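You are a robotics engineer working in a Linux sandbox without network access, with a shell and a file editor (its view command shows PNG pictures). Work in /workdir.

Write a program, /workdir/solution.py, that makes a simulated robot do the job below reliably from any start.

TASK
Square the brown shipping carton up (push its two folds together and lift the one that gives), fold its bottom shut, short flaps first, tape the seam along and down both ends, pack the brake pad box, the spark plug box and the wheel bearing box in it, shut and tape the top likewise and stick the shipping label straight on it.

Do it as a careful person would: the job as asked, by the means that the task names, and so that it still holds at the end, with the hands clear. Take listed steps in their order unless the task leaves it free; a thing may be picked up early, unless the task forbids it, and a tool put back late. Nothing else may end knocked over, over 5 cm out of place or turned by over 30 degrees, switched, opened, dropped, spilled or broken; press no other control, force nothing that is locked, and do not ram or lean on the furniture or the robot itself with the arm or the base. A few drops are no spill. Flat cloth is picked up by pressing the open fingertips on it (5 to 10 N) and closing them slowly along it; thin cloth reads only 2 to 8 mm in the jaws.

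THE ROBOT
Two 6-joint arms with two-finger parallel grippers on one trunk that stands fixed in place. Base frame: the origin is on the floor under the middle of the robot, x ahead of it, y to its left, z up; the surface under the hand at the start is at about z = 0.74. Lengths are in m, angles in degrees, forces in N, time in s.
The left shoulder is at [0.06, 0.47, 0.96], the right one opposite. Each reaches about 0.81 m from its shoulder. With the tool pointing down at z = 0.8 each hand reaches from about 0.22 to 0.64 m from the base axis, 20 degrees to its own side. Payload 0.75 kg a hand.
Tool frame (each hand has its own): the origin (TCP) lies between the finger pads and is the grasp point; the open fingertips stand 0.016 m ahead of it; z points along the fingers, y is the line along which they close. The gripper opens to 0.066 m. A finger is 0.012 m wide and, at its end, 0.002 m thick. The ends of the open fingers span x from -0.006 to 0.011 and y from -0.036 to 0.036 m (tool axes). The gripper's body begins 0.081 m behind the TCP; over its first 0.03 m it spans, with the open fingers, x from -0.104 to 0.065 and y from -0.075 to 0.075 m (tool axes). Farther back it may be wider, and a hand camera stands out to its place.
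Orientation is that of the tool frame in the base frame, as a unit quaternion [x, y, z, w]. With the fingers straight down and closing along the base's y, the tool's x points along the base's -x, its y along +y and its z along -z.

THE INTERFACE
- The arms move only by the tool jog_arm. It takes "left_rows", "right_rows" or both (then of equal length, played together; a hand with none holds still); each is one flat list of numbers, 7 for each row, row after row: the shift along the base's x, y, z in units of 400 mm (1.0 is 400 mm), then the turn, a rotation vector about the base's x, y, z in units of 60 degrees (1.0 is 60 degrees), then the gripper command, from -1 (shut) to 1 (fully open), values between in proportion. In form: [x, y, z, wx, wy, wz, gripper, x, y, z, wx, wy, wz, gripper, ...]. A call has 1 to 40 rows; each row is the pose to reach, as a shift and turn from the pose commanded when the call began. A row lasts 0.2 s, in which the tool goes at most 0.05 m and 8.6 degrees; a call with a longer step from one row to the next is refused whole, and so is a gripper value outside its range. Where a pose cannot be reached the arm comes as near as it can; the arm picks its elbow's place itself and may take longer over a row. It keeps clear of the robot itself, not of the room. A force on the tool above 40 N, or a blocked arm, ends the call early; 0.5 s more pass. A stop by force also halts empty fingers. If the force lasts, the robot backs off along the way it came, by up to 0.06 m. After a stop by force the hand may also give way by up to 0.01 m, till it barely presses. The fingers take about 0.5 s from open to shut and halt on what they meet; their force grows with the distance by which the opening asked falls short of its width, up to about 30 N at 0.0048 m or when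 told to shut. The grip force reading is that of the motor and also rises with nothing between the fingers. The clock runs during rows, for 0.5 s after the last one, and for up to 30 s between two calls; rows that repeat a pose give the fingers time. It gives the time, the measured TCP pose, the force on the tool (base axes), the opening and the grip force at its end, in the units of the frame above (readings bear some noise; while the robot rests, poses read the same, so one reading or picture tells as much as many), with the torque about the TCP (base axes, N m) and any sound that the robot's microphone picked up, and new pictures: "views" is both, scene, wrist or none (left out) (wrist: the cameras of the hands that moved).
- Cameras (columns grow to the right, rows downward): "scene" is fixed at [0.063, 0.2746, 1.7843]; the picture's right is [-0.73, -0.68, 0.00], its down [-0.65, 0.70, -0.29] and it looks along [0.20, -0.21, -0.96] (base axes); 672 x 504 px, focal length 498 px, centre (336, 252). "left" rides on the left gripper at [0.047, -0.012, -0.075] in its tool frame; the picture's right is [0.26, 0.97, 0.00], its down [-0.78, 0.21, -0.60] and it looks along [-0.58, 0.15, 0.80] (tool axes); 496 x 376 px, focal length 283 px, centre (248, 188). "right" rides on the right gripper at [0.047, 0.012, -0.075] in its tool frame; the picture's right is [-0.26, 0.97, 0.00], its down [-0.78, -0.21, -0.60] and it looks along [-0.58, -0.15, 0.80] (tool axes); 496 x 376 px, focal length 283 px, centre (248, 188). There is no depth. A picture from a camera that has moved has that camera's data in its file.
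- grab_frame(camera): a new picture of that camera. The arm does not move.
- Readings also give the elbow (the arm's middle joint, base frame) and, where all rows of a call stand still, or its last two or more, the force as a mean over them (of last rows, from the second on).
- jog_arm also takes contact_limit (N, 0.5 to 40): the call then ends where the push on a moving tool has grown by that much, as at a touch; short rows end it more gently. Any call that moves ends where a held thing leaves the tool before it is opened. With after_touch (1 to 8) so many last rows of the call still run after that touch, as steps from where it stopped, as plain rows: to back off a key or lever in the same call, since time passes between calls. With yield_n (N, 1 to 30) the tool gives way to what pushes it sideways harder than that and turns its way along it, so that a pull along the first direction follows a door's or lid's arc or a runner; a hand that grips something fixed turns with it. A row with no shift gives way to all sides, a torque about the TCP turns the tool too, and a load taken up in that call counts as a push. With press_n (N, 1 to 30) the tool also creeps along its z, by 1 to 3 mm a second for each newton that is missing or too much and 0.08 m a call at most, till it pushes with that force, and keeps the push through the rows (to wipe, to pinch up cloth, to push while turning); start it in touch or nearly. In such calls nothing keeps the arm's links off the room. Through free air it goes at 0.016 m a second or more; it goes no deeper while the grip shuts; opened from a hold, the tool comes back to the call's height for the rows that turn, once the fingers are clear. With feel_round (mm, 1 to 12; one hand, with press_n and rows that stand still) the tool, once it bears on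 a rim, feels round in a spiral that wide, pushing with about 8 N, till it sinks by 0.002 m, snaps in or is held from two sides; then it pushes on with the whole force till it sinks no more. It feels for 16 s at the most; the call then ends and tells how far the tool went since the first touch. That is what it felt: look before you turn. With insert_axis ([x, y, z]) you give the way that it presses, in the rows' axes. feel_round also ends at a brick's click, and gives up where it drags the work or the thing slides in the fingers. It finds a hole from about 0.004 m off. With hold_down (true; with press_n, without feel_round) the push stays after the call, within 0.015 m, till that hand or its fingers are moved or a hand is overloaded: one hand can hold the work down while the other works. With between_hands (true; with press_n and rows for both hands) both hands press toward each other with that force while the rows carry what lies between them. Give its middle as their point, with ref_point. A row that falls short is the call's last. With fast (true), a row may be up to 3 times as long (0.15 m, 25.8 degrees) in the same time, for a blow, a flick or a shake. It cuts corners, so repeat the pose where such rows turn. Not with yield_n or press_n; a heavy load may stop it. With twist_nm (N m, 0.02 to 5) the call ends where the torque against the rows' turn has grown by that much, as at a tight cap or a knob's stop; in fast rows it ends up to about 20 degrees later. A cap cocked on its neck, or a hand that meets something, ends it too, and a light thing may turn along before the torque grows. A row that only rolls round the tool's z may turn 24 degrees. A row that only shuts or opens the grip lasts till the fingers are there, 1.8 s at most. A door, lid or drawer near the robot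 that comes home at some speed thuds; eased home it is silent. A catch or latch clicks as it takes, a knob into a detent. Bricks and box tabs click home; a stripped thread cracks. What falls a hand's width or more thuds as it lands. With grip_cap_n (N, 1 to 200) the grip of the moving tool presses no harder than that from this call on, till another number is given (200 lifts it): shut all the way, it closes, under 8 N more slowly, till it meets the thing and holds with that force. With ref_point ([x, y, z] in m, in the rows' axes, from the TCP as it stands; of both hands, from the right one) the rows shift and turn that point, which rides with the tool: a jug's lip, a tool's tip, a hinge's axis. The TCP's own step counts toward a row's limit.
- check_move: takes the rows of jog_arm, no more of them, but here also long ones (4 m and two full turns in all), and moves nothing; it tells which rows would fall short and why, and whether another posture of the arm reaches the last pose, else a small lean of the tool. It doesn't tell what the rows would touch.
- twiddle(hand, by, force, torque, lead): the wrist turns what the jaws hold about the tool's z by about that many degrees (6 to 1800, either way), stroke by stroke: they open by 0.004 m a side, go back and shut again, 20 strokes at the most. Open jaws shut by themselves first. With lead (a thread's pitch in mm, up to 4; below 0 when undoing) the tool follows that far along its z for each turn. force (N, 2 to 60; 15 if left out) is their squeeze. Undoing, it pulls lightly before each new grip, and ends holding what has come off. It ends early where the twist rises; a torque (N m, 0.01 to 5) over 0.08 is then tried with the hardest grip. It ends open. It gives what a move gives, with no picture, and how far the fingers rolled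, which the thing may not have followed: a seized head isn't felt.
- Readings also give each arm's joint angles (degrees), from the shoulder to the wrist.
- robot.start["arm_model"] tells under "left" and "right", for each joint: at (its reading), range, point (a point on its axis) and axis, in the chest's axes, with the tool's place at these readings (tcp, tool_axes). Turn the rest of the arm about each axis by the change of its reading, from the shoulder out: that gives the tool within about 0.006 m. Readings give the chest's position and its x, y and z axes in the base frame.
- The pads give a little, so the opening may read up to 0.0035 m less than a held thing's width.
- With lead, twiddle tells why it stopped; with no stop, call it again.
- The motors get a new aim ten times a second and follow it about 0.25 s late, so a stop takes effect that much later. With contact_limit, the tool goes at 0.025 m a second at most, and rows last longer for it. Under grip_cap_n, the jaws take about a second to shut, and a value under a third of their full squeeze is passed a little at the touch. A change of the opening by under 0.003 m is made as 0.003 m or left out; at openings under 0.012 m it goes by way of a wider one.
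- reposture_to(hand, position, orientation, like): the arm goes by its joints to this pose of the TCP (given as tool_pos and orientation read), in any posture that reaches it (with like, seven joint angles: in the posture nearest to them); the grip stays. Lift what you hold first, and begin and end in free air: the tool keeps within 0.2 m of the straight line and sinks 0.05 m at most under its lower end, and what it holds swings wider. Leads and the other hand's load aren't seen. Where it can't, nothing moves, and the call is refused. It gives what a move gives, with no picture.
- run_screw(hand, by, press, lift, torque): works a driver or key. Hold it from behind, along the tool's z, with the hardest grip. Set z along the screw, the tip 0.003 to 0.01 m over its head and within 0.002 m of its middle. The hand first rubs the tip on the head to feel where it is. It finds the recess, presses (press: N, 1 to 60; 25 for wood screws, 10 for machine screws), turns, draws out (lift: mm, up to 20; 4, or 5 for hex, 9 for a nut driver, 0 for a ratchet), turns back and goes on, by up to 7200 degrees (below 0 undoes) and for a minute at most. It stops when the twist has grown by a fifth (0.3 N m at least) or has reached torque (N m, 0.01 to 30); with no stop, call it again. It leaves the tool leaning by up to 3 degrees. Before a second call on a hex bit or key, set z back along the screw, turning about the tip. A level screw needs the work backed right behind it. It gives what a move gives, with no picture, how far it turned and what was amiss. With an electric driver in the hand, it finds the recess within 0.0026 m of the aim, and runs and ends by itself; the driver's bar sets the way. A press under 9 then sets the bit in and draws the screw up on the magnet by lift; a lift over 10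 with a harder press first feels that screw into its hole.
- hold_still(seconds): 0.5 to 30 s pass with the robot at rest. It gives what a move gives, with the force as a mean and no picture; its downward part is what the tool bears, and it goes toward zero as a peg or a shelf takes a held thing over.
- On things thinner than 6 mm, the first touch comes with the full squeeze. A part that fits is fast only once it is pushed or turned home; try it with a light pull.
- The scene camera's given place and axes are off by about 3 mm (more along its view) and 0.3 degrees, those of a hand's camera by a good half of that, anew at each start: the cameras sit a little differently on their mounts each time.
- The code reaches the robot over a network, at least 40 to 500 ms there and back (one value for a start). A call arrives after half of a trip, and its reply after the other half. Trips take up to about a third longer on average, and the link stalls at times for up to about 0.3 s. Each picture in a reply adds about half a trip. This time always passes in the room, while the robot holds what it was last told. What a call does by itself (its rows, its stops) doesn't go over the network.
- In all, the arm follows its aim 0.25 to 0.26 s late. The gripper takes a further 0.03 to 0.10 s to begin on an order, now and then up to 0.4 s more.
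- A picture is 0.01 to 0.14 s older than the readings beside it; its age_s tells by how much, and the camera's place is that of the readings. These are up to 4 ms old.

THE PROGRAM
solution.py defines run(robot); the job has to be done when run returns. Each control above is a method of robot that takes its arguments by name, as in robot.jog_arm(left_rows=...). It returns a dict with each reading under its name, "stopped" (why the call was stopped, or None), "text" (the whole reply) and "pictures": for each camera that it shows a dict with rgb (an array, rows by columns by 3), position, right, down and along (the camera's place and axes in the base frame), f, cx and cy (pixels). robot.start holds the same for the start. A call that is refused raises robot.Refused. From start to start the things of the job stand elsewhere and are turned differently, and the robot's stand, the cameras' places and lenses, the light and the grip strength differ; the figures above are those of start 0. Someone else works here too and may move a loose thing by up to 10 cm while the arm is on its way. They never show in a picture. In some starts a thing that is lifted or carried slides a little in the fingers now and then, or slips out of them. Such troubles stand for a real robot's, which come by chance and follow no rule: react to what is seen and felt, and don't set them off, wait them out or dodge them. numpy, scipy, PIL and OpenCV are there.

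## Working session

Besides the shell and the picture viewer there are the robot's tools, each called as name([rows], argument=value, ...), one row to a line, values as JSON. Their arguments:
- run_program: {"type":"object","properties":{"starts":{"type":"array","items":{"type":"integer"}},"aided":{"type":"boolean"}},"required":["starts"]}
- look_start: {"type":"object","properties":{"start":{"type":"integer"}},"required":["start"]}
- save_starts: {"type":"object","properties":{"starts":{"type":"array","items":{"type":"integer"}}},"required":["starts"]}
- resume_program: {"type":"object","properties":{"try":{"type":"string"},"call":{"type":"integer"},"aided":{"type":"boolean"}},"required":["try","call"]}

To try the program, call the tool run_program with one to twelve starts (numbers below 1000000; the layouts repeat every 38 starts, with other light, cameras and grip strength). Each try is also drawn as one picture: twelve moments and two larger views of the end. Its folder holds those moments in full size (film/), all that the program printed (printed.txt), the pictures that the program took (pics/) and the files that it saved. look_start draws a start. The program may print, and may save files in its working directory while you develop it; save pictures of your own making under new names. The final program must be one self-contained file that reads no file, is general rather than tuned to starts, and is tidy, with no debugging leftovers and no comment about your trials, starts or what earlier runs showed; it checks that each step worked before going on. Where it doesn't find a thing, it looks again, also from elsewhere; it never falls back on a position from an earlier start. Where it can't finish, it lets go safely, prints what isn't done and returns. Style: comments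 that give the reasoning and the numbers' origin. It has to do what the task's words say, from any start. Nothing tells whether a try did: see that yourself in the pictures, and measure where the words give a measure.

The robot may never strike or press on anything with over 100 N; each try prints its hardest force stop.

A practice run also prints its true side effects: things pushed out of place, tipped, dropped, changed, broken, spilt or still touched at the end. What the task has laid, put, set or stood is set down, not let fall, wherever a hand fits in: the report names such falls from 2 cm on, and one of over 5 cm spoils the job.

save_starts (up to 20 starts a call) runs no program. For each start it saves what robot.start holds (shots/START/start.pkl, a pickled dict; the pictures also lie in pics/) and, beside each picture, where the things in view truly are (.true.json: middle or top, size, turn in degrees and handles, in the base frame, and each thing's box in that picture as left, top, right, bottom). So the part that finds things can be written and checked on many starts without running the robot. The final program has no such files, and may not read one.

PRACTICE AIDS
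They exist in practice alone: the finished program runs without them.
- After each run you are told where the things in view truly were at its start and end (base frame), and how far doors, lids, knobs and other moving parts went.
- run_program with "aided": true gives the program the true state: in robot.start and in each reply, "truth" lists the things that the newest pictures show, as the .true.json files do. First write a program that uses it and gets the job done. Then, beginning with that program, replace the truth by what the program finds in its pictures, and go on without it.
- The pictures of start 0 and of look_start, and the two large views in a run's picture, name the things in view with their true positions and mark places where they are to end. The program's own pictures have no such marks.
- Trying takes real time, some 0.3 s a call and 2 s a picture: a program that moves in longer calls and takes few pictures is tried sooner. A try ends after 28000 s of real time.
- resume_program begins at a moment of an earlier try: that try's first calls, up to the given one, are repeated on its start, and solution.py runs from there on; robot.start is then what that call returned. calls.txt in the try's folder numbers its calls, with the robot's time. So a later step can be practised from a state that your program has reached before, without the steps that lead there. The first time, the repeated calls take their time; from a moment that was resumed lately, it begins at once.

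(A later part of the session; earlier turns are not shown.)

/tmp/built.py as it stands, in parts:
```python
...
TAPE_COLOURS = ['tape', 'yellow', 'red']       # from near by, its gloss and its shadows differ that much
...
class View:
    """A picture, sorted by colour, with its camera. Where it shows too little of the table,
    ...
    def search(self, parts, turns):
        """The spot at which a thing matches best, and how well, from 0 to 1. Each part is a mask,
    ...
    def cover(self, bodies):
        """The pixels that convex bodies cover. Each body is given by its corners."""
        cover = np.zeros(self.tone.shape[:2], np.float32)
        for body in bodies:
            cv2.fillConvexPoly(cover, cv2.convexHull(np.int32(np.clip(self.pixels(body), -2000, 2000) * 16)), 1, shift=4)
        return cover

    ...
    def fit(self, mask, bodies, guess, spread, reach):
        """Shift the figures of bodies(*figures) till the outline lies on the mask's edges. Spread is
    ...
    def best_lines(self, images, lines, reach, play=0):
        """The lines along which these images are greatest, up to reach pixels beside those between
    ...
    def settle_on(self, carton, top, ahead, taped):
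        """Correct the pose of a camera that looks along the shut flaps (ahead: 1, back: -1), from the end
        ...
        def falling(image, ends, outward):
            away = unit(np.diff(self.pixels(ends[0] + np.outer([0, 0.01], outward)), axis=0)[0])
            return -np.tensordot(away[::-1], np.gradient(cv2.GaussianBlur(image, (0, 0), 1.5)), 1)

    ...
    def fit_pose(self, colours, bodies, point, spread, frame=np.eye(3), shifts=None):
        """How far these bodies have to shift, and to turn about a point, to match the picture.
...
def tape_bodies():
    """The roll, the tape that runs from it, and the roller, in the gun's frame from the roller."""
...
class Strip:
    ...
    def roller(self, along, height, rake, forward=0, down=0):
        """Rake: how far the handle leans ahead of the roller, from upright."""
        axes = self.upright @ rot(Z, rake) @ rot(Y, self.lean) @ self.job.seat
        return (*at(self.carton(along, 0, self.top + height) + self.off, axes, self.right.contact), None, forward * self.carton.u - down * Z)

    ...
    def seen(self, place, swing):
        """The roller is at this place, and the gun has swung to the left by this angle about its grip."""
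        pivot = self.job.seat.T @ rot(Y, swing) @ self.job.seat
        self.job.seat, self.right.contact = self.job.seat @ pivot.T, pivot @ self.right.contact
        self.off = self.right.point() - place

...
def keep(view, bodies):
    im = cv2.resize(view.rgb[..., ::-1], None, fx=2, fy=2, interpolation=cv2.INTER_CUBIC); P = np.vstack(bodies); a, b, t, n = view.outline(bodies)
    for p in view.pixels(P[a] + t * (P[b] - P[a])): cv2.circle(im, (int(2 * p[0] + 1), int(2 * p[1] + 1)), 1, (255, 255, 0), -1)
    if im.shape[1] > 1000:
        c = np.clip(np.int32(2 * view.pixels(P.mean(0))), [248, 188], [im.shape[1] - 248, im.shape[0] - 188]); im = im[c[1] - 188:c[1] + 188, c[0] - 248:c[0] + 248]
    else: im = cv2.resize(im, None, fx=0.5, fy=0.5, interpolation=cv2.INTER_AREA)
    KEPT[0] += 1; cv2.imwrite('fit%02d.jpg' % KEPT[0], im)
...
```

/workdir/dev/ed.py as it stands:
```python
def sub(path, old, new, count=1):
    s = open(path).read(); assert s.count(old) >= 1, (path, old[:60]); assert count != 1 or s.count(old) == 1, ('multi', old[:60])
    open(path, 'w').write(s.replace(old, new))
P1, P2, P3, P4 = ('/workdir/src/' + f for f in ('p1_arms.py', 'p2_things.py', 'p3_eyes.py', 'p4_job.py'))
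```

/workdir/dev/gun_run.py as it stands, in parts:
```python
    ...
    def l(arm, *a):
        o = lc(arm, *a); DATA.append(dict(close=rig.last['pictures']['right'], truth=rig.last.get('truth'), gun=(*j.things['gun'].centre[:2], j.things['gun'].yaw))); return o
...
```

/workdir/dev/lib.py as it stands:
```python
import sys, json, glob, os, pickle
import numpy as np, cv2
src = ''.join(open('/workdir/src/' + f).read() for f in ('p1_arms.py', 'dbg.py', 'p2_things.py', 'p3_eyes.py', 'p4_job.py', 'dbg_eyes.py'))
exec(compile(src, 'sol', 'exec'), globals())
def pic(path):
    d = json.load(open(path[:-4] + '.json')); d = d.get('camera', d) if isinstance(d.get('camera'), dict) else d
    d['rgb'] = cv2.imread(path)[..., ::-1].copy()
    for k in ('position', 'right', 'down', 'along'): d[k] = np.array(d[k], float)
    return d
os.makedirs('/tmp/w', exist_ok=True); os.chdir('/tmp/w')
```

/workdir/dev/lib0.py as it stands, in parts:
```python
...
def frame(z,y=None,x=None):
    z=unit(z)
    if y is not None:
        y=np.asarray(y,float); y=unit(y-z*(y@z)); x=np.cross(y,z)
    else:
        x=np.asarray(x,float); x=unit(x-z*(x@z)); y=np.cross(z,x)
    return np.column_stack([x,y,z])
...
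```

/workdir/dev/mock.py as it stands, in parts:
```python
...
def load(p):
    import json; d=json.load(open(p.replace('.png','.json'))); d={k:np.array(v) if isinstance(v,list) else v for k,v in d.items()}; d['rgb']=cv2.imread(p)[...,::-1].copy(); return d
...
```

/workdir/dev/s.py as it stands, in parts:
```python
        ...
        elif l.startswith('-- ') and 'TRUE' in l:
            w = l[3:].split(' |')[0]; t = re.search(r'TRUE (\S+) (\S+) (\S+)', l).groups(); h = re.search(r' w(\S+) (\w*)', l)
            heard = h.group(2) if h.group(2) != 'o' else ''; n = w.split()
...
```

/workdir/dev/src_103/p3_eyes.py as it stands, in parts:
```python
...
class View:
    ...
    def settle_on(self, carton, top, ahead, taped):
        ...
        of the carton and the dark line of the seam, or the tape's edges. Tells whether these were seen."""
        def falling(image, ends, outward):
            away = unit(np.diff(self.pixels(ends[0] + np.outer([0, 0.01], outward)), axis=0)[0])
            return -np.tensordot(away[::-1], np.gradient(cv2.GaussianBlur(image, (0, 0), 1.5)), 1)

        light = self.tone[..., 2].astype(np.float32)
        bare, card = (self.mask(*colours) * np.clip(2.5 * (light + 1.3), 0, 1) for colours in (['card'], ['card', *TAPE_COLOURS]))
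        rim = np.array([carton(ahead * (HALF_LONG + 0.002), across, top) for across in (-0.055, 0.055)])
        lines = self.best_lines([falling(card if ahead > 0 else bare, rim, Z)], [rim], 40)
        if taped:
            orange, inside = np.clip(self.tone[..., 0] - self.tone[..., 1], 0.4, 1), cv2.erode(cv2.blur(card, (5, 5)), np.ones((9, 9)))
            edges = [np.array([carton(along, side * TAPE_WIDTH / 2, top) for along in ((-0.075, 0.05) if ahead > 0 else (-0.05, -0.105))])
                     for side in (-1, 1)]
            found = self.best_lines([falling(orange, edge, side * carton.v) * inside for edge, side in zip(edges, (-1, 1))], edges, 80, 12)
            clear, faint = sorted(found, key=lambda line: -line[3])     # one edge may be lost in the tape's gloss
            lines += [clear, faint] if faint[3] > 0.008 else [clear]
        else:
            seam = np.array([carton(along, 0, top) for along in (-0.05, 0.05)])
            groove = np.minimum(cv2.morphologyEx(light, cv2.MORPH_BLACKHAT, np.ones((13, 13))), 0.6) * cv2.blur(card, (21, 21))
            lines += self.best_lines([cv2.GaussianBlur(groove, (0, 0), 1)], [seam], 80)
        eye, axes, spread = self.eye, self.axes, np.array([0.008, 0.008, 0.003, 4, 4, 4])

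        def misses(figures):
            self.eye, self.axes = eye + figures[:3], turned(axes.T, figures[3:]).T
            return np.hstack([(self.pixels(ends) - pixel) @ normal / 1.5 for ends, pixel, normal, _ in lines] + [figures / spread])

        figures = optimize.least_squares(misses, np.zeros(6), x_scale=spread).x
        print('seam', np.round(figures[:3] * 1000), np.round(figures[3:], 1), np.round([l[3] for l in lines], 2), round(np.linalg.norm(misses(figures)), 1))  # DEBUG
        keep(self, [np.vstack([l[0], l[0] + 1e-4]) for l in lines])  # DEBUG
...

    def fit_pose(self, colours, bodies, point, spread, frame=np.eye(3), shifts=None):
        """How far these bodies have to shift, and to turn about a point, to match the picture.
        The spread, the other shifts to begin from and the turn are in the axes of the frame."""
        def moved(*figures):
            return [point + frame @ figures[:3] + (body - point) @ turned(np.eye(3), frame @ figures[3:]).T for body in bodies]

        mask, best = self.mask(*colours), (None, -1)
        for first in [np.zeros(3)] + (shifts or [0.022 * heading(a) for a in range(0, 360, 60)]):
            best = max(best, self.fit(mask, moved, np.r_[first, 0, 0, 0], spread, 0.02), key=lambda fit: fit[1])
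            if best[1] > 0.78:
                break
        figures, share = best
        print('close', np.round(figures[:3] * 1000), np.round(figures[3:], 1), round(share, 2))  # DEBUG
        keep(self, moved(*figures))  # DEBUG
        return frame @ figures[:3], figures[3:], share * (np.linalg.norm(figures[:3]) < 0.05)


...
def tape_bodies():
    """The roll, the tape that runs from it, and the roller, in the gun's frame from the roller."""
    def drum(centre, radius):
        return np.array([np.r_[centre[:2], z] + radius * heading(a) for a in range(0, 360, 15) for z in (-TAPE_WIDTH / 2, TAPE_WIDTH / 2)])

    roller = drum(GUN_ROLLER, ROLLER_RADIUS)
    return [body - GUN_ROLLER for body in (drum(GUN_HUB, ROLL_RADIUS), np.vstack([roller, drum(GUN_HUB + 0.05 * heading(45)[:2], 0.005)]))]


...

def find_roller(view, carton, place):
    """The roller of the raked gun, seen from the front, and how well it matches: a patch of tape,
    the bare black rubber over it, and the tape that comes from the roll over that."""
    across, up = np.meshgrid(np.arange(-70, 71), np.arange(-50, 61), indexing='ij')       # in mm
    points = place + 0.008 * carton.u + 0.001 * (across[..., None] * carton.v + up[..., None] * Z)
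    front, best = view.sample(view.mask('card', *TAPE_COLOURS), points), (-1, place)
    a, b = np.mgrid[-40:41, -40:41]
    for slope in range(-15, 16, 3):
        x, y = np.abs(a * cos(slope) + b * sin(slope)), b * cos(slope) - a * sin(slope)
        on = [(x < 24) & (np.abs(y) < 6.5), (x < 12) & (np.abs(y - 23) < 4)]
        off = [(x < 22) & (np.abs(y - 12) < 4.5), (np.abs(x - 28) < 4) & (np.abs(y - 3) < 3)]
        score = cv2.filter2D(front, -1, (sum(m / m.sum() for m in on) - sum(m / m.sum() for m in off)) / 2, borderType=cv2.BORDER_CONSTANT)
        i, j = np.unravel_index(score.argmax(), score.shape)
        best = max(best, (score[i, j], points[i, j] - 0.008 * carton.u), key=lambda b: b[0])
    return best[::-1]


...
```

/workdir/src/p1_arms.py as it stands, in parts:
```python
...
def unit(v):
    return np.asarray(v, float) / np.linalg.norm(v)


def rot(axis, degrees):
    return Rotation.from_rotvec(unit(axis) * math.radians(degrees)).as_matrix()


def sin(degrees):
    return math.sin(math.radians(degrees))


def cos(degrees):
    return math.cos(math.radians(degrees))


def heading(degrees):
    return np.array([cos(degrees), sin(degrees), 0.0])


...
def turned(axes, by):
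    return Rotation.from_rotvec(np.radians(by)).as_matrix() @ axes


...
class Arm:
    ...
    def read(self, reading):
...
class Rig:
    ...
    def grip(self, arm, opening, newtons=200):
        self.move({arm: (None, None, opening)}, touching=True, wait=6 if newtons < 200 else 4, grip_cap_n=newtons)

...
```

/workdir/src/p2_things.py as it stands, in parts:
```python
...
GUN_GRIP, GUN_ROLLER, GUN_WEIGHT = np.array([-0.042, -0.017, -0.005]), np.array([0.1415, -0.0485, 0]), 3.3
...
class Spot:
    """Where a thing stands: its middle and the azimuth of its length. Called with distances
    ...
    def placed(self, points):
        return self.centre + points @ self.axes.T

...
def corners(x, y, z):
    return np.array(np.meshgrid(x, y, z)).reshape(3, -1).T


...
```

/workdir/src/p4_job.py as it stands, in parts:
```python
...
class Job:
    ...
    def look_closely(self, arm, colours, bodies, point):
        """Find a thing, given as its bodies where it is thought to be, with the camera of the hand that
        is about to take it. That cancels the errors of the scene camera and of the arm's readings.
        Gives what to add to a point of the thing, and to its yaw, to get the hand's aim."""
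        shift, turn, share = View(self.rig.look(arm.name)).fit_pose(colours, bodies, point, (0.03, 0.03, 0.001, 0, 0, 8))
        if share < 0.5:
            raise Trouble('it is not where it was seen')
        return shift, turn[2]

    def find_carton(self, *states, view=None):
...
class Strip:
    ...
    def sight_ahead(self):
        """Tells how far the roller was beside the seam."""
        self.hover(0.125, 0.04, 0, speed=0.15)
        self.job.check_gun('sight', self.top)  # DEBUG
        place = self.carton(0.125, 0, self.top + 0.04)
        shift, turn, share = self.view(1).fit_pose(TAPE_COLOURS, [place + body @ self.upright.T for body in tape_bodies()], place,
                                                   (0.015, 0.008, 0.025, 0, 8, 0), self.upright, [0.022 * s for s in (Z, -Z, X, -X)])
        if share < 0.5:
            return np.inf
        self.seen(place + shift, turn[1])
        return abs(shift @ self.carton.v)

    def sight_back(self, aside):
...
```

View /tmp/m.png

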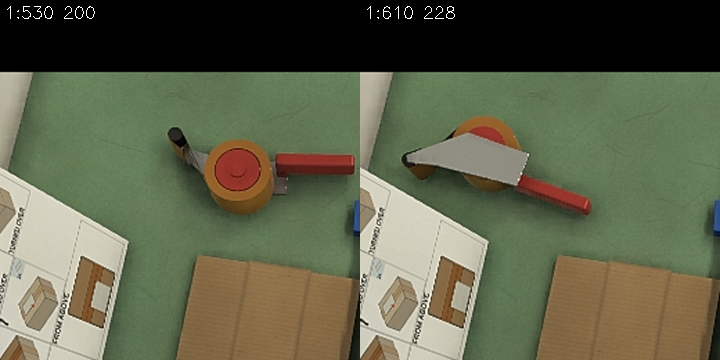

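```bash
cd /workdir
cat > /tmp/sa.py <<'E'
exec(open('/workdir/dev/lib.py').read())
def cases(runs=('103',)):
    out=[]
    for r in runs:
      for f in sorted(glob.glob('/workdir/runs/%s_start*/data.pkl'%r),key=lambda f:int(f.split('start')[1].split('/')[0])):
        D=pickle.load(open(f,'rb')); st=f.split('start')[1].split('/')[0]
        for a,b in zip(D,D[1:]):
            if isinstance(a.get('what'),str) and a['what']=='sight' and b.get('ahead')==1:
                c=Spot(b['carton'][:2],b['carton'][2]); g=a['gun']; Gt=None; true=None
                if g:
                    pos,ax=a['read']; G=ax@a['seat'].T
                    e=unit(np.array(g['centre'])-g['handles'][0]); z=G[:,2]*[1,1,0]; z=unit(z)*sin(g.get('tilt',90))+Z*cos(g.get('tilt',90)); z=unit(z-e*(z@e)); Gt=np.c_[e,np.cross(z,e),z]@rot(Z,-10.3)
                    true=g['centre']+Gt@GUN_ROLLER
                out.append(dict(st=st,c=c,top=b['top'],pic=b['picture'],read=a['read'],seat=a['seat'],Gt=Gt,true=true))
    return out
E
cat > /tmp/t1.py <<'E'
exec(open('/tmp/sa.py').read())
C=cases(); print(len(C))
for i,k in enumerate(C):
    c=k['c']; o=c(0,0,k['top'])
    print(i,k['st'],'%.2f'%k['top'],'tcp',np.round(1000*(k['read'][0]-o)@c.axes), 'true', None if k['true'] is None else np.round(1000*(k['true']-o)@c.axes), end=' | ' if i%2==0 else '\n')
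E
python /tmp/t1.py
```

```text
68
0 1 0.93 tcp [154.   3. 225.] true [118.  29.  38.] | 1 1 0.93 tcp [126. -22. 225.] true [88. -9. 38.]
2 1 0.93 tcp [154.   3. 219.] true [115.  35.  36.] | 3 1 0.93 tcp [153.   2. 225.] true [116.  34.  44.]
4 1 0.93 tcp [137. -17. 218.] true [99. -3. 32.] | 5 1 0.85 tcp [153.   2. 225.] true [115.  34.  36.]
6 1 0.85 tcp [154.   2. 225.] true [119.  34.  36.] | 7 1 0.85 tcp [153.   2. 222.] true [116.  31.  33.]
8 1 0.85 tcp [154.   2. 224.] true [116.  34.  35.] | 9 1 0.85 tcp [153.   3. 224.] true [114.  50.  45.]
10 1 0.85 tcp [155.   2. 224.] true [120.  46.  43.] | 11 1 0.85 tcp [147.  15. 218.] true [112.  11.  33.]
12 1 0.85 tcp [145.  21. 227.] true [116.  24.  40.] | 13 1 0.85 tcp [153.   1. 224.] true [118.  27.  39.]
14 1 0.85 tcp [128.   6. 226.] true [89. -1. 41.] | 15 1 0.85 tcp [161.  22. 226.] true [128.  16.  40.]
16 1 0.85 tcp [146.  26. 224.] true [110.  13.  38.] | 17 2 0.93 tcp [154.   2. 225.] true [112.  13.  42.]
18 2 0.93 tcp [152.  -9. 221.] true [111.  -7.  39.] | 19 2 0.85 tcp [155.   2. 223.] true [114.  13.  39.]
20 2 0.85 tcp [154.  10. 223.] true [116.   2.  38.] | 21 3 0.93 tcp [153.   1. 222.] true [103. -31.  40.]
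22 3 0.93 tcp [152.  -3. 222.] true [102.  -5.  38.] | 23 3 0.85 tcp [152.   2. 225.] true [103. -31.  45.]
24 3 0.85 tcp [150.  -2. 222.] true [102.  -5.  39.] | 25 5 0.93 tcp [155.   2. 224.] true [110.  12.  35.]
26 5 0.93 tcp [147.  -8. 225.] true [101. -11.  37.] | 27 5 0.85 tcp [153.   2. 223.] true [103.  12.  37.]
28 5 0.85 tcp [154.   7. 224.] true [106.  -5.  37.] | 29 8 0.93 tcp [150.   3. 224.] true [102.  22.  33.]
30 8 0.93 tcp [141. -14. 233.] true [95. -6. 41.] | 31 8 0.85 tcp [149.   2. 223.] true [103.  18.  31.]
32 8 0.85 tcp [149.   4. 231.] true [103.   0.  39.] | 33 9 0.93 tcp [157.   1. 224.] true [126. -50.  43.]
34 9 0.93 tcp [143.   6. 223.] true [112.  -9.  38.] | 35 9 0.85 tcp [155.   2. 222.] true [120.  -7.  30.]
36 9 0.85 tcp [155.  23. 231.] true [121.  -8.  39.] | 37 10 0.93 tcp [155.   2. 223.] true [132. -28.  42.]
38 10 0.93 tcp [150.  -2. 219.] true [125.  -2.  36.] | 39 11 0.93 tcp [155.   2. 224.] true [123. -36.  45.]
40 11 0.93 tcp [154.  -4. 219.] true [122.  -7.  36.] | 41 11 0.85 tcp [155.   1. 223.] true [123.  11.  36.]
42 11 0.85 tcp [153.  11. 226.] true [119.  -2.  38.] | 43 15 0.93 tcp [154.   3. 223.] true [114.   3.  38.]
44 15 0.93 tcp [159.  -2. 218.] true [121.  -1.  36.] | 45 15 0.85 tcp [154.   1. 223.] true [112. -30.  44.]
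46 15 0.85 tcp [154.  -4. 222.] true [111.   4.  40.] | 47 19 0.93 tcp [154.   1. 222.] true [118.  43.  40.]
48 19 0.93 tcp [153.   2. 225.] true [113.  47.  44.] | 49 19 0.93 tcp [153.   2. 223.] true [115.  45.  41.]
50 19 0.93 tcp [155.   2. 221.] true [117.  46.  38.] | 51 19 0.93 tcp [153.   1. 229.] true [114.  43.  45.]
52 19 0.93 tcp [154.   2. 222.] true [114.  44.  38.] | 53 19 0.93 tcp [153.   2. 225.] true [113.  44.  41.]
54 19 0.93 tcp [154.   4. 219.] true [112.  45.  36.] | 55 19 0.93 tcp [153.   2. 224.] true [115.  43.  39.]
56 19 0.93 tcp [155.   4. 218.] true [117.  45.  33.] | 57 19 0.93 tcp [154.   1. 228.] true [117.  43.  43.]
58 19 0.93 tcp [151.  -0. 227.] true [114.  43.  44.] | 59 19 0.93 tcp [154.   3. 218.] true [115.  44.  34.]
60 19 0.93 tcp [153.   2. 223.] true [116.  46.  39.] | 61 19 0.93 tcp [153.   2. 223.] true [116.  46.  40.]
62 20 0.93 tcp [156.   1. 224.] true [117.   1.  35.] | 63 20 0.93 tcp [162.  -6. 226.] true [124. -14.  36.]
64 24 0.93 tcp [154.   2. 225.] true [122.  21.  39.] | 65 24 0.93 tcp [145.  -2. 223.] true [117.   4.  37.]
66 24 0.85 tcp [153.   3. 224.] true [120.  23.  38.] | 67 24 0.85 tcp [148.   1. 225.] true [115.  -4.  39.]
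```

```bash
cd /workdir; cat > /tmp/t2.py <<'E'
exec(open('/tmp/sa.py').read())
C=cases()
ims=[np.asarray(C[i]['pic']['rgb'])[...,::-1] for i in (0,9,47,33)]
cv2.imwrite('/tmp/m.png',np.vstack([np.hstack(ims[:2]),np.hstack(ims[2:])]))
E
python /tmp/t2.py
```

```text
(no output)
```

View /tmp/m.png

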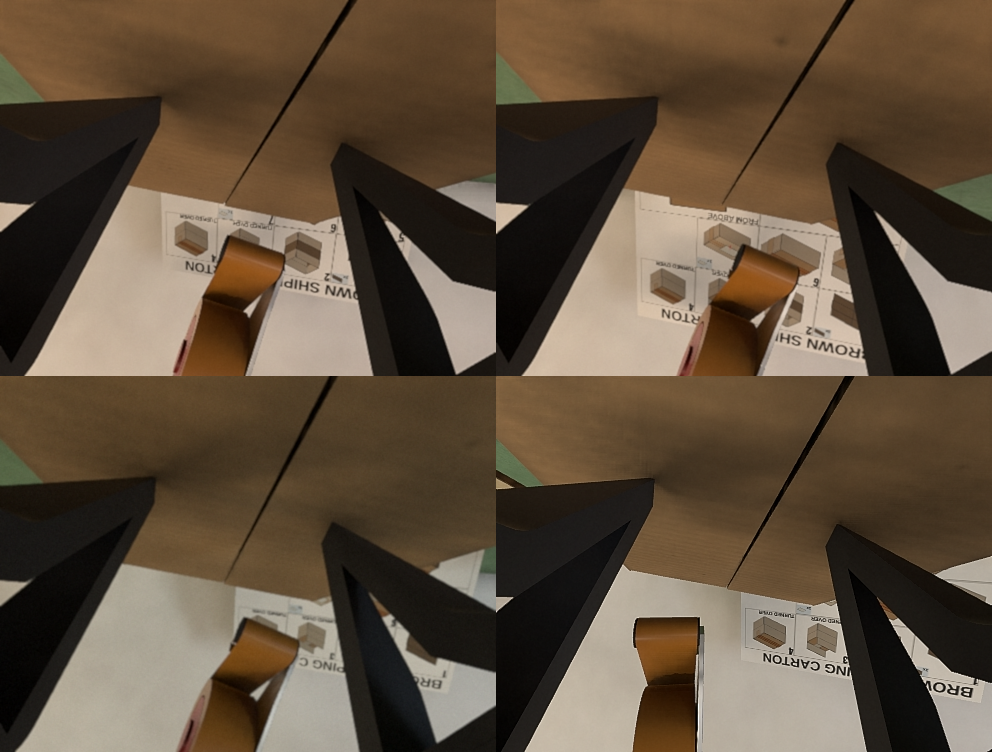

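```bash
cd /workdir; cat > /tmp/t3.py <<'E'
exec(open('/tmp/sa.py').read())
import io, contextlib, time
C=cases()
T={}
for st in set(k['st'] for k in C):
    T[st]=[ (list(map(int,re.search(r'TRUE (\S+) (\S+) (\S+)',l).groups())) if 'TRUE' in l else None) for l in open(f'/workdir/runs/103_start{st}/printed.txt') if l.startswith('-- sight')]
ims=[];E=[]
for i,k in enumerate(C):
    tr=T[k['st']].pop(0)
    if k['st']=='19' and i%3: continue
    c,top=k['c'],k['top']; pos,ax=k['read']; G=ax@k['seat'].T
    card = corners(np.arange(-3, 4) * 0.006 - 0.02, [-0.034, -0.03, 0.03, 0.034], [top])
    view=View(k['pic'],c.placed(card)); b=io.StringIO()
    with contextlib.redirect_stdout(b): ok=any(view.settle_on(c,top,1,t) for t in (False,True))
    mask=view.mask(*TAPE_COLOURS); arm=GUN_ROLLER-GUN_GRIP
    def place(swing,dv,dz,du=0): return pos+dv*c.v+dz*Z+(du-0.009)*c.u+G@rot(Y,swing)@arm
    def bodies(swing,*s): return [place(swing,*s)+body@(G@rot(Y,swing)).T for body in tape_bodies()]
    s0=max(range(-20,21,2),key=lambda s:np.vdot(view.cover(bodies(s,0,0)),mask-0.5))
    f,share=view.fit(mask,bodies,(s0,0,0),np.array((4,0.005,0.005)),0.012)
    p=1000*(place(*f)-c(0,0,top))@c.axes
    E.append(p-tr)
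    print(i,k['st'],ok,b.getvalue().split('\n')[0][5:45].replace('. ',' '),'s0',s0,'fit %.0f %.0f %.0f'%tuple(f*[1,1000,1000]),'%.2f'%share,'err',np.round(p-tr).astype(int))
print(np.mean(E,0),np.std(E,0))
E
python /tmp/t3.py
```

```text
0 1 True [1 2 0.] [-1.5 -0.6 -0.1] [0.23 0.46]  s0 12 fit 9 8 0 0.57 err [0 3 5]
1 1 True [1 2 0.] [-1.5 -0.6 -0.1] [0.23 0.46]  s0 6 fit 3 10 1 0.75 err [1 1 4]
2 1 True [-0 -1  0.] [-1.1 -0.7 -0 ] [0.23 0.4 s0 12 fit 10 6 4 0.55 err [1 0 5]
3 1 True [-0 -1  0.] [-1.1 -0.7 -0 ] [0.23 0.4 s0 12 fit 11 5 7 0.55 err [1 1 7]
4 1 True [-0 -1  0.] [-1.1 -0.7 -0 ] [0.23 0.4 s0 6 fit 3 6 2 0.75 err [ 1 -1  5]
5 1 True [-3 -7 -1.] [ 5.1 -1.5  0.7] [0.15 0.4 s0 10 fit 10 1 -3 0.64 err [ 1 -2  4]
6 1 True [-3 -7 -1.] [ 5.1 -1.5  0.7] [0.16 0.4 s0 10 fit 10 -0 -4 0.69 err [-2 -4  4]
7 1 True [-3 -7 -1.] [ 5.1 -1.5  0.7] [0.16 0.4 s0 10 fit 10 -0 -2 0.67 err [ 0 -1  5]
8 1 True [-3 -7 -1.] [ 5.1 -1.5  0.7] [0.16 0.4 s0 10 fit 9 2 -3 0.66 err [ 2 -3  4]
9 1 True [-2 -6 -1.] [ 5.1 -1.5  0.6] [0.16 0.4 s0 14 fit 17 -8 2 0.56 err [ 4 -2  4]
10 1 True [-2 -6 -1.] [ 5.1 -1.5  0.6] [0.16 0.4 s0 14 fit 18 -10 1 0.54 err [ 1 -1  5]
11 1 True [-2 -6 -1.] [ 5.1 -1.5  0.6] [0.16 0.4 s0 -4 fit 1 -14 1 0.56 err [4 1 2]
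12 1 True [-2 -6 -1.] [ 5.1 -1.5  0.6] [0.16 0.4 s0 -6 fit -1 -12 1 0.54 err [ 3 -1  3]
13 1 True [-2 -4 -0.] [ 4.2 -1.2 -0 ] [0.17 0.4 s0 6 fit 14 -19 -2 0.60 err [ 0 -3  4]
14 1 True [-2 -5 -0.] [ 4.6 -1.5 -0 ] [0.17 0.4 s0 -4 fit 2 -15 -0 0.76 err [ 2 -6  2]
15 1 True [-2 -5 -0.] [ 4.6 -1.5 -0 ] [0.17 0.4 s0 -6 fit 3 -22 0 0.62 err [ 3 -2  3]
16 1 True [-2 -5 -0.] [ 4.6 -1.5 -0 ] [0.17 0.4 s0 -8 fit -3 -10 1 0.72 err [ 3 -3  3]
17 2 True [2 6 0.] [-0.8  0.3 -0.4] [0.18 0.49]  s0 8 fit 2 16 5 0.78 err [-2  2  4]
18 2 True [2 6 0.] [-0.8  0.3 -0.4] [0.18 0.49]  s0 6 fit 2 9 7 0.77 err [-2  2  6]
19 2 True [-0 -0 -0.] [ 1.6 -0.2 -0.9] [0.11 0.5 s0 4 fit 5 -3 4 0.71 err [ 0 -1  5]
20 2 True [-0 -1 -0.] [ 1.7 -0.2 -0.5] [0.11 0.5 s0 -2 fit 1 -6 4 0.71 err [-2 -1  5]
21 3 True [0 1 0.] [-0.4  0   0.4] [0.23 0.47]  s0 -6 fit -10 10 2 0.89 err [6 2 5]
22 3 True [0 1 0.] [-0.4  0   0.4] [0.23 0.47]  s0 4 fit -0 9 2 0.80 err [5 3 3]
23 3 True [ 0  1 -0.] [-1.1  0.8  0.4] [0.17 0.4 s0 -8 fit -12 11 1 0.86 err [4 1 3]
24 3 True [-0  0 -0.] [-1.1  0.8  0.5] [0.17 0.4 s0 4 fit -1 10 2 0.74 err [4 1 1]
25 5 True [2 5 0.] [-1.4 -0.4 -0 ] [0.22 0.48]  s0 8 fit 4 13 1 0.69 err [-6  2  7]
26 5 True [2 5 0.] [-1.4 -0.4 -0 ] [0.22 0.47]  s0 4 fit 2 6 0 0.74 err [-3  3  5]
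27 5 True [2 4 0.] [ 0.2 -0.9 -1 ] [0.13 0.49]  s0 6 fit 5 0 2 0.74 err [-1  0  5]
28 5 True [2 4 0.] [ 0.2 -0.9 -1 ] [0.13 0.49]  s0 -2 fit 2 -7 2 0.77 err [-2  1  5]
29 8 True [1 3 0.] [-1.6 -0   0.9] [0.22 0.48]  s0 10 fit 5 10 -4 0.63 err [4 2 4]
30 8 True [1 3 0.] [-1.6 -0   0.9] [0.22 0.48]  s0 6 fit 2 12 -3 0.75 err [3 2 5]
31 8 True [0 0 0.] [ 0.8 -0.8  0.3] [0.14 0.48]  s0 6 fit 5 2 -4 0.71 err [ 2 -2  4]
32 8 True [0 0 0.] [ 0.8 -0.8  0.3] [0.14 0.49]  s0 0 fit 1 -3 -5 0.75 err [ 3 -1  3]
33 9 True [1 2 0.] [-0.2  0.1 -1.3] [0.23 0.47]  s0 -12 fit -11 -0 2 0.65 err [1 5 4]
34 9 True [1 2 0.] [-0.2  0.1 -1.3] [0.23 0.47]  s0 0 fit 0 1 2 0.73 err [0 3 4]
35 9 True [-0 -1 -0.] [ 2.4 -0.5 -1.3] [0.17 0.4 s0 -2 fit 6 -17 -5 0.70 err [3 1 4]
36 9 True [-0 -1 -0.] [ 2.4 -0.5 -1.3] [0.17 0.4 s0 -8 fit -0 -18 -4 0.72 err [3 0 4]
37 10 True [2 5 0.] [-0.7 -0.6 -1.2] [0.23 0.48]  s0 -6 fit -10 10 5 0.64 err [-3  1  6]
38 10 True [2 5 0.] [-0.7 -0.6 -1.2] [0.23 0.48]  s0 2 fit 2 3 5 0.74 err [-1  2  5]
39 11 True [2 3 0.] [-0.3 -0.9 -0.8] [0.23 0.47]  s0 -8 fit -12 10 5 0.70 err [-2  2  5]
40 11 True [2 3 0.] [-0.3 -0.9 -0.8] [0.23 0.47]  s0 4 fit 0 10 5 0.76 err [-1  4  5]
41 11 True [-1 -2 -0.] [ 1.7 -1.5 -1 ] [0.13 0.4 s0 4 fit 6 -5 0 0.72 err [-4  0  5]
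42 11 True [-1 -2 -0.] [ 1.7 -1.5 -1 ] [0.13 0.4 s0 -4 fit 1 -10 1 0.77 err [-1  0  5]
43 15 True [1 2 0.] [-1  -0.5  0.2] [0.22 0.47]  s0 2 fit 0 7 4 0.74 err [-3  1  5]
44 15 True [1 2 0.] [-1  -0.5  0.2] [0.22 0.47]  s0 2 fit 1 4 7 0.80 err [-5  1  6]
45 15 True [1 2 0.] [-1.7  0.4 -0.2] [0.16 0.48]  s0 -8 fit -12 10 3 0.83 err [1 1 4]
46 15 True [1 2 0.] [-1.7  0.4 -0.2] [0.16 0.48]  s0 4 fit 0 10 5 0.76 err [3 0 3]
48 19 True [3 6 0.] [ 0.4 -0.2 -0.7] [0.23 0.49]  s0 12 fit 9 8 3 0.52 err [7 5 4]
51 19 True [1 3 0.] [ 0.3 -0.2 -0.7] [0.23 0.48]  s0 10 fit 8 5 1 0.56 err [8 4 5]
54 19 True [2 4 0.] [ 0.4 -0.2 -0.6] [0.22 0.49]  s0 10 fit 8 8 2 0.54 err [7 3 5]
57 19 True [2 5 0.] [ 0.4 -0.2 -0.8] [0.22 0.49]  s0 10 fit 9 6 1 0.50 err [6 5 6]
60 19 True [2 5 0.] [ 0.3 -0.1 -1 ] [0.22 0.48]  s0 10 fit 9 6 1 0.52 err [4 1 5]
62 20 True [4 9 0.] [-1  -0.1 -0.9] [0.2  0.48]  s0 6 fit 3 9 -3 0.78 err [4 1 3]
63 20 True [4 9 0.] [-1  -0.1 -0.9] [0.2  0.48]  s0 4 fit 1 8 -2 0.75 err [3 4 4]
64 24 True [1 3 0.] [-0  -0.1 -0.3] [0.2  0.47]  s0 8 fit 8 -1 1 0.65 err [-2  1  5]
65 24 True [2 4 0.] [-0.4  0.1 -0.3] [0.21 0.47]  s0 2 fit 0 5 2 0.75 err [-5  2  5]
66 24 True [ 0  0 -0.] [ 0.9 -0.1 -0.1] [0.18 0.4 s0 6 fit 5 7 1 0.71 err [ 4 -1  3]
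67 24 True [0 1 0.] [ 0.8 -0.1 -0.4] [0.18 0.48]  s0 0 fit 1 -3 0 0.72 err [3 0 3]
[1.2225 0.6682 4.332 ] [3.1251 2.302  1.0843]
```

```bash
cd /workdir; cat > /tmp/e.py <<'E'
exec(open('/workdir/dev/ed.py').read())
sub(P3, '''    """The roll, the tape that runs from it, and the roller, in the gun's frame from the roller."""''', '''    """The roll, the tape that runs from it, and the roller, in the gun's axes from its grip."""''')
sub(P3, '''    return [body - GUN_ROLLER for body in (drum''', '''    return [body - GUN_GRIP for body in (drum''')
sub(P3, '''def find_roller(view, carton, place):''', '''def find_swing(view, grip, gun):
    """By how many degrees the hanging gun has swung in the jaws from these axes, how far its grip is
    off, and how much of its outline fits. Its weight cocks it in the jaws by 3 degrees."""
    def bodies(swing, down=0.0, aside=0.0):
        return [grip + gun @ [down, 0, aside] + body @ (gun @ rot(Y, swing) @ rot(Z, -3)).T for body in tape_bodies()]

    mask = view.mask(*TAPE_COLOURS)
    swing = max(range(-20, 21, 2), key=lambda swing: np.vdot(view.cover(bodies(swing)), mask - 0.5))
    (swing, down, aside), share = view.fit(mask, bodies, (swing, 0, 0), (4, 0.005, 0.005), 0.012)
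    keep(view, bodies(swing, down, aside)); print('swing %.0f %.0f %.0f %.2f' % (swing, 1000 * down, 1000 * aside, share))  # DEBUG
    return swing, gun @ [down + 0.004, 0, aside], share        # the roller's underside is lost in shade


def find_roller(view, carton, place):''')
sub(P4, '''        place = self.carton(0.125, 0, self.top + 0.04)
        shift, turn, share = self.view(1).fit_pose(TAPE_COLOURS, [place + body @ self.upright.T for body in tape_bodies()], place,
                                                   (0.015, 0.008, 0.025, 0, 8, 0), self.upright, [0.022 * s for s in (Z, -Z, X, -X)])
        if share < 0.5:
            return np.inf
        self.seen(place + shift, turn[1])
        return abs(shift @ self.carton.v)
''', '''        grip, gun = self.right.pos - self.off, self.right.axes @ self.job.seat.T
        swing, shift, share = find_swing(self.view(1), grip, gun)
        if share < 0.4:
            return np.inf
        place = grip + shift + gun @ rot(Y, swing) @ (GUN_ROLLER - GUN_GRIP)
        self.seen(place, swing)
        return abs((place - self.carton.centre) @ self.carton.v)
''')
sub(P3, '''        lines = self.best_lines([falling(card if ahead > 0 else bare, rim, Z)], [rim], 40)
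''', '''        # Only the middle of the rim counts, for what lies behind it may seem to tilt it.
        lines = [(rim.mean(axis=0)[None], *self.best_lines([falling(card if ahead > 0 else bare, rim, Z)], [rim], 40)[0][1:])]
''')
sub(P3, "np.array([0.008, 0.008, 0.003, 4, 4, 4])", "np.array([0.008, 0.008, 0.003, 2, 2, 2])")
sub(P3, '''    def fit_pose(self, colours, bodies, point, spread, frame=np.eye(3), shifts=None):
        """How far these bodies have to shift, and to turn about a point, to match the picture.
        The spread, the other shifts to begin from and the turn are in the axes of the frame."""
        def moved(*figures):
            return [point + frame @ figures[:3] + (body - point) @ turned(np.eye(3), frame @ figures[3:]).T for body in bodies]

        mask, best = self.mask(*colours), (None, -1)
        for first in [np.zeros(3)] + (shifts or [0.022 * heading(a) for a in range(0, 360, 60)]):
            best = max(best, self.fit(mask, moved, np.r_[first, 0, 0, 0], spread, 0.02), key=lambda fit: fit[1])
            if best[1] > 0.78:
                break
        figures, share = best
        print('close', np.round(figures[:3] * 1000), np.round(figures[3:], 1), round(share, 2))  # DEBUG
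        keep(self, moved(*figures))  # DEBUG
        return frame @ figures[:3], figures[3:], share * (np.linalg.norm(figures[:3]) < 0.05)
''', '''    def fit_pose(self, colours, bodies, point):
        """How far these bodies have to slide, and to turn about a point, to match the picture, and how much of their outline fits."""
        def moved(x, y, turn):
            return [point + [x, y, 0] + (body - point) @ rot(Z, turn).T for body in bodies]

        mask, best = self.mask(*colours), (None, -1)
        for first in [np.zeros(3)] + [0.022 * heading(a) for a in range(0, 360, 60)]:
            best = max(best, self.fit(mask, moved, first, (0.03, 0.03, 8), 0.02), key=lambda fit: fit[1])
            if best[1] > 0.78:
                break
        (x, y, turn), share = best
        print('close %.0f %.0f %.1f %.2f' % (1000 * x, 1000 * y, turn, share)); keep(self, moved(x, y, turn))  # DEBUG
        return np.array([x, y, 0]), turn, share * (math.hypot(x, y) < 0.05)
''')
sub(P4, ".fit_pose(colours, bodies, point, (0.03, 0.03, 0.001, 0, 0, 8))", ".fit_pose(colours, bodies, point)")
sub(P4, "        return shift, turn[2]\n", "        return shift, turn\n")
E
python /tmp/e.py; cat > /tmp/t3.py <<'E'
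exec(open('/tmp/sa.py').read())
import io, contextlib, time
C=cases()
T={}
for st in set(k['st'] for k in C):
    T[st]=[ (list(map(int,re.search(r'TRUE (\S+) (\S+) (\S+)',l).groups())) if 'TRUE' in l else None) for l in open(f'/workdir/runs/103_start{st}/printed.txt') if l.startswith('-- sight')]
E=[]
for i,k in enumerate(C):
    tr=T[k['st']].pop(0)
    if k['st']=='19' and i%3: continue
    c,top=k['c'],k['top']; pos,ax=k['read']; G=ax@k['seat'].T
    card = corners(np.arange(-3, 4) * 0.006 - 0.02, [-0.034, -0.03, 0.03, 0.034], [top])
    view=View(k['pic'],c.placed(card)); b=io.StringIO()
    with contextlib.redirect_stdout(b):
        ok=any(view.settle_on(c,top,1,t) for t in (False,True)); sw,sh,share=find_swing(view,pos,G)
    p=1000*(pos+sh+G@rot(Y,sw)@(GUN_ROLLER-GUN_GRIP)-c(0,0,top))@c.axes
    E.append([*(p-tr),share,ok])
E=np.array(E); print(E.mean(0),E.std(0),E.min(0),E.max(0))
E=[]
for f in sorted(glob.glob('/workdir/runs/103_start*/data.pkl')):
    for d in pickle.load(open(f,'rb')):
        if d.get('ahead')==-1 and d.get('true') is not None:
            c=Spot(d['carton'][:2],d['carton'][2]); top=d['top']
            card = corners(np.arange(-3, 4) * 0.006 - 0.06, [-0.034, -0.03, 0.03, 0.034], [top]); view=View(d['picture'],c.placed(card)); b=io.StringIO()
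            with contextlib.redirect_stdout(b): ok=view.settle_on(c,top,-1,True); p,m=find_roller(view,c,d['thought'])
            E.append([*(1000*((p-c(0,0,top))@c.axes-d['true'])),m,ok])
E=np.array(E); print(len(E),E.mean(0),E.std(0),E.min(0),E.max(0))
E
python /tmp/t3.py; python dev/s.py 103 20 5
```

```text
[10.2696  1.8731 -1.8878  0.6837  1.    ] [3.191  2.0538 1.5848 0.0886 0.    ] [ 3.4417 -2.3648 -5.7654  0.536   1.    ] [17.1141  6.8621  1.3429  0.8667  1.    ]
38 [-5.274  -1.9021 -0.8943  0.8393  1.    ] [4.2573 2.8418 1.4313 0.0543 0.    ] [-13.2657  -8.3214  -3.7367   0.7399   1.    ] [3.1084 5.9776 2.0677 0.9248 1.    ]
## 20: SQ see:gun.34  [-2 10.] 0.74 see:gun.34 table [ 0.0016 -0.0015] 21.7 72.8 98.0 95.5 82.7 UP TURN bS(93 94) bL(53 53 93 93)
 bT see:gun.34 sight(111 12 35) sight(119 -3 36) far-3(-1,-49) far-5(-2,-49)r v-2rrr v2rrrr v6rr back(-148 -9 17) rol [-159 -5 17] 0.82 back(-152 8 14) rol [-161 13 15] 0.81 n3(3,-27,22.6)r n4(3,-22,22.6) n5(1,-30,23.8) n5(1,-42,23.8)r n5(0,-52,23.8) n5(1,-54,23.8) n5(3,-60,23.8) n5(1,-66,23.8) k54 k46s laid32
 FLIP R(right hand out of ) SET bared 144 [!the carton has been moved.] bared 119 [!the carton has been moved.] bared 91 [!the carton has been moved.] see:carton.59 bared 1008 [!the carton has been moved.]
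 Not done: set it straight; pack the brak
## 5: SQ  [16 1.] 0.73 slide table [0.0008 0.0009] 21.2 69.8 97.4 94.1 arc -6 arc -8 85.9 UP TURN bS(94 93) bL(53 53 94 93)
 bT sight(120 20 35) sight(111 -3 37) far-3(-2,-51)r v0rrr v1rrrr v5rr back(-157 -14 17) rol [-161 -18 17] 0.84 back(-159 18 17) rol [-160 17 19] 0.86 n3(10,-19,21.8) n4(10,-19,21.8) n5(10,-20,22.1)r n5(9,-28,22.1)r n5(12,-34,22.1) n5(11,-43,22.1)r n5(9,-53,22.1) n5(11,-59,22.1) n5(11,-68,22.3) n5(10,-76,22.3) k54 k46 k38 k30 laid33
 FLIP R(right hand out of )++ SET P1 [!the hand missed the box.] in0.99 in0.99 P2 in0.73 in0.73 P3 in0.81 in0.81
 tS(90 90 94 90 93) tL(90 53 90 53 94 90 93)
 tT R(right hand out of )++ sight(113 16 37) sight(116 -2 37) far-3(3,-52)r v0rrr v-5rrr v-1r back(-156 -17 14) rol [-159 -12 14] 0.9 back(-159 11 12) rol [-161 10 13] 0.87 n3(9,-13,21.8) n4(9,-13,21.8) n5(10,-16,22.1)r n5(10,-22,22.1)r n5(9,-28,22.1) n5(11,-36,22.1) n5(9,-44,22.1)r n5(10,-51,22.1) k54sr laid41
 LAB label [-4 43 0.] 0.5 1.0
 All done.
```

```bash
cd /workdir; sed -i 's/gun @ \[down + 0.004, 0, aside\]/gun @ [down + 0.002, 0, aside]/' src/p3_eyes.py; awk '/===== turn the carton/,0' runs/103_start20/printed.txt | cut -c1-260 | head -50
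```

```text
===== turn the carton over 696.5
on end [  0.34   -0.012 -25.502  -0.127   0.039] 0.8333333333333334
strip 0.316
strip 1.0
fits 0.26333333333333336 0.936
REMARK 706.1 ["right hand out of reach, approached as far as the arm can: row 28 (row 28: the arm can't take that pose from this posture; short by 0.009 m and 1.0 degrees)"]
bared 0
-- clamped   l lag [-1 -1  2] F [12  8 -3] at [0.413 0.071 0.886] q [-25  50  84  92 -87 -92]  r lag [ 2 -1 -2] F [ -8 -12   4] at [ 0.335 -0.09   0.89 ] q [ 44  29 139 -22 -76  50]
  t 719.8 ang 87.8 [0.317, -0.083, 0.877] yaw -26.0 tilt 90 {'back bot': 90, 'front bot': 90, 'left bot': 93, 'right bot': 93} 
-- turned   l lag [1 0 2] F [3 9 2] at [0.34  0.102 0.899] q [-26  33 120  76 -79  19]  r lag [-1  1 -2] F [ -4 -11   4] at [ 0.314 -0.075  0.903] q [ 40  27 134 -43 -74 -32]
  t 726.5 ang 87.8 [0.324, -0.078, 0.882] yaw 84.0 tilt 91 {'back bot': 90, 'front bot': 90} 
-- quarter   l lag [1 1 1] F [ 4 -2 -4] at [0.345 0.131 0.878] q [-22  36 121  79 -82  23]  r lag [-1  2  1] F [ 2  3 -4] at [ 0.309 -0.106  0.878] q [ 35  31 138 -47 -79 -37]
  t 730.7 ang 87.8 [0.325, -0.077, 0.864] yaw 81.0 tilt 92 {'back bot': 90, 'front bot': 90} 
on end [ 0.385  0.005 -9.269  0.018 -0.005] 0.9840425531914894
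strip 0.112
strip 0.0
fits 0.1102127659574468 0.0
SEE carton (0.4092,-0.0003,-9.1) 0.66  corner 91.3 true None {}
===== set it straight 743.6
SEE carton (0.4092,-0.0003,-9.2) 0.65  corner 91.3 true None {}
bared 144
Trying to set it straight: the carton has been moved.
-- trouble   l lag [0 0 0] F [-2 -2 -3] at [0.22  0.58  1.045] q [ 34 -31 119   0  93   0]  r lag [0 0 0] F [-8 -8 -1] at [ 0.39  -0.084  0.969] q [  42   46   36   18  111 -124]
  t 759.1 ang 87.8 [0.333, -0.05, 0.864] yaw 88.0 tilt 92 {'back bot': 90, 'front bot': 90} [('spark', [0.251, 0.296, 0.752], -73.0, 0), ('wheel', [0.273, -0.246, 0.752], -63.0, 0), ('shipp', [0.525, 0.264, 0.815], -67.0, 0), ('red t', [0.444, -0.449, 0.769], 
SEE carton (0.4100,0.0363,-2.2) 0.71  corner 90.0 true None {}
bared 119
Trying to set it straight: the carton has been moved.
-- trouble   l lag [0 0 0] F [-2 -1 -3] at [0.22  0.58  1.045] q [ 34 -31 119   0  93   0]  r lag [0 0 0] F [-8 -8 -2] at [ 0.404 -0.047  0.966] q [  44   46   35   18  102 -128]
  t 788.1 ang 87.7 [0.339, -0.022, 0.864] yaw 94.0 tilt 92 {'back bot': 90, 'front bot': 90, 'right bot': 92} [('spark', [0.251, 0.296, 0.752], -73.0, 0), ('wheel', [0.273, -0.246, 0.752], -63.0, 0), ('shipp', [0.525, 0.264, 0.815], -67.0, 0), ('red t', [0.444
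SEE carton (0.4070,0.0739,4.2) 0.68  corner 90.0 true None {}
bared 91
Trying to set it straight: the carton has been moved.
-- trouble   l lag [0 0 0] F [-2 -2 -3] at [0.22  0.58  1.045] q [ 34 -31 119   0  93   0]  r lag [0 0 0] F [-9 -9 -1] at [ 0.414 -0.008  0.968] q [  46   46   34   18   92 -133]
  t 817.6 ang 87.7 [0.361, 0.003, 0.868] yaw 105.0 tilt 94 {'back bot': 90, 'front bot': 90, 'right bot': 92} [('spark', [0.251, 0.296, 0.752], -73.0, 0), ('wheel', [0.273, -0.246, 0.752], -63.0, 0), ('shipp', [0.525, 0.264, 0.815], -67.0, 0)]
SEE carton (0.3731,0.1372,104.1) 0.59  corner 90.5 true None {}
bared 1008
Trying to set it straight: the carton has been moved.
-- trouble   l lag [0 0 0] F [-1 -2 -3] at [0.22  0.58  1.045] q [ 34 -31 119   0  93   0]  r lag [0 0 0] F [ -7 -12  -2] at [0.444 0.122 0.96 ] q [ 62  51  35 161 -55 -45]
  t 853.5 ang 87.7 [0.341, 0.104, 0.911] yaw 96.0 tilt 111 {'back bot': 90, 'front bot': 90, 'right bot': 91} [('spark', [0.251, 0.296, 0.752], -73.0, 0), ('wheel', [0.273, -0.246, 0.752], -63.0, 0), ('shipp', [0.525, 0.264, 0.815], -67.0, 0)]
Not done: set it straight; pack the brake pad box; pack the spark plug box; pack the wheel bearing box; fold the top's short flaps; fold the top's long flaps; tape the top; stick the label on.



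                                                                                                                                                                                                                                                                    
```

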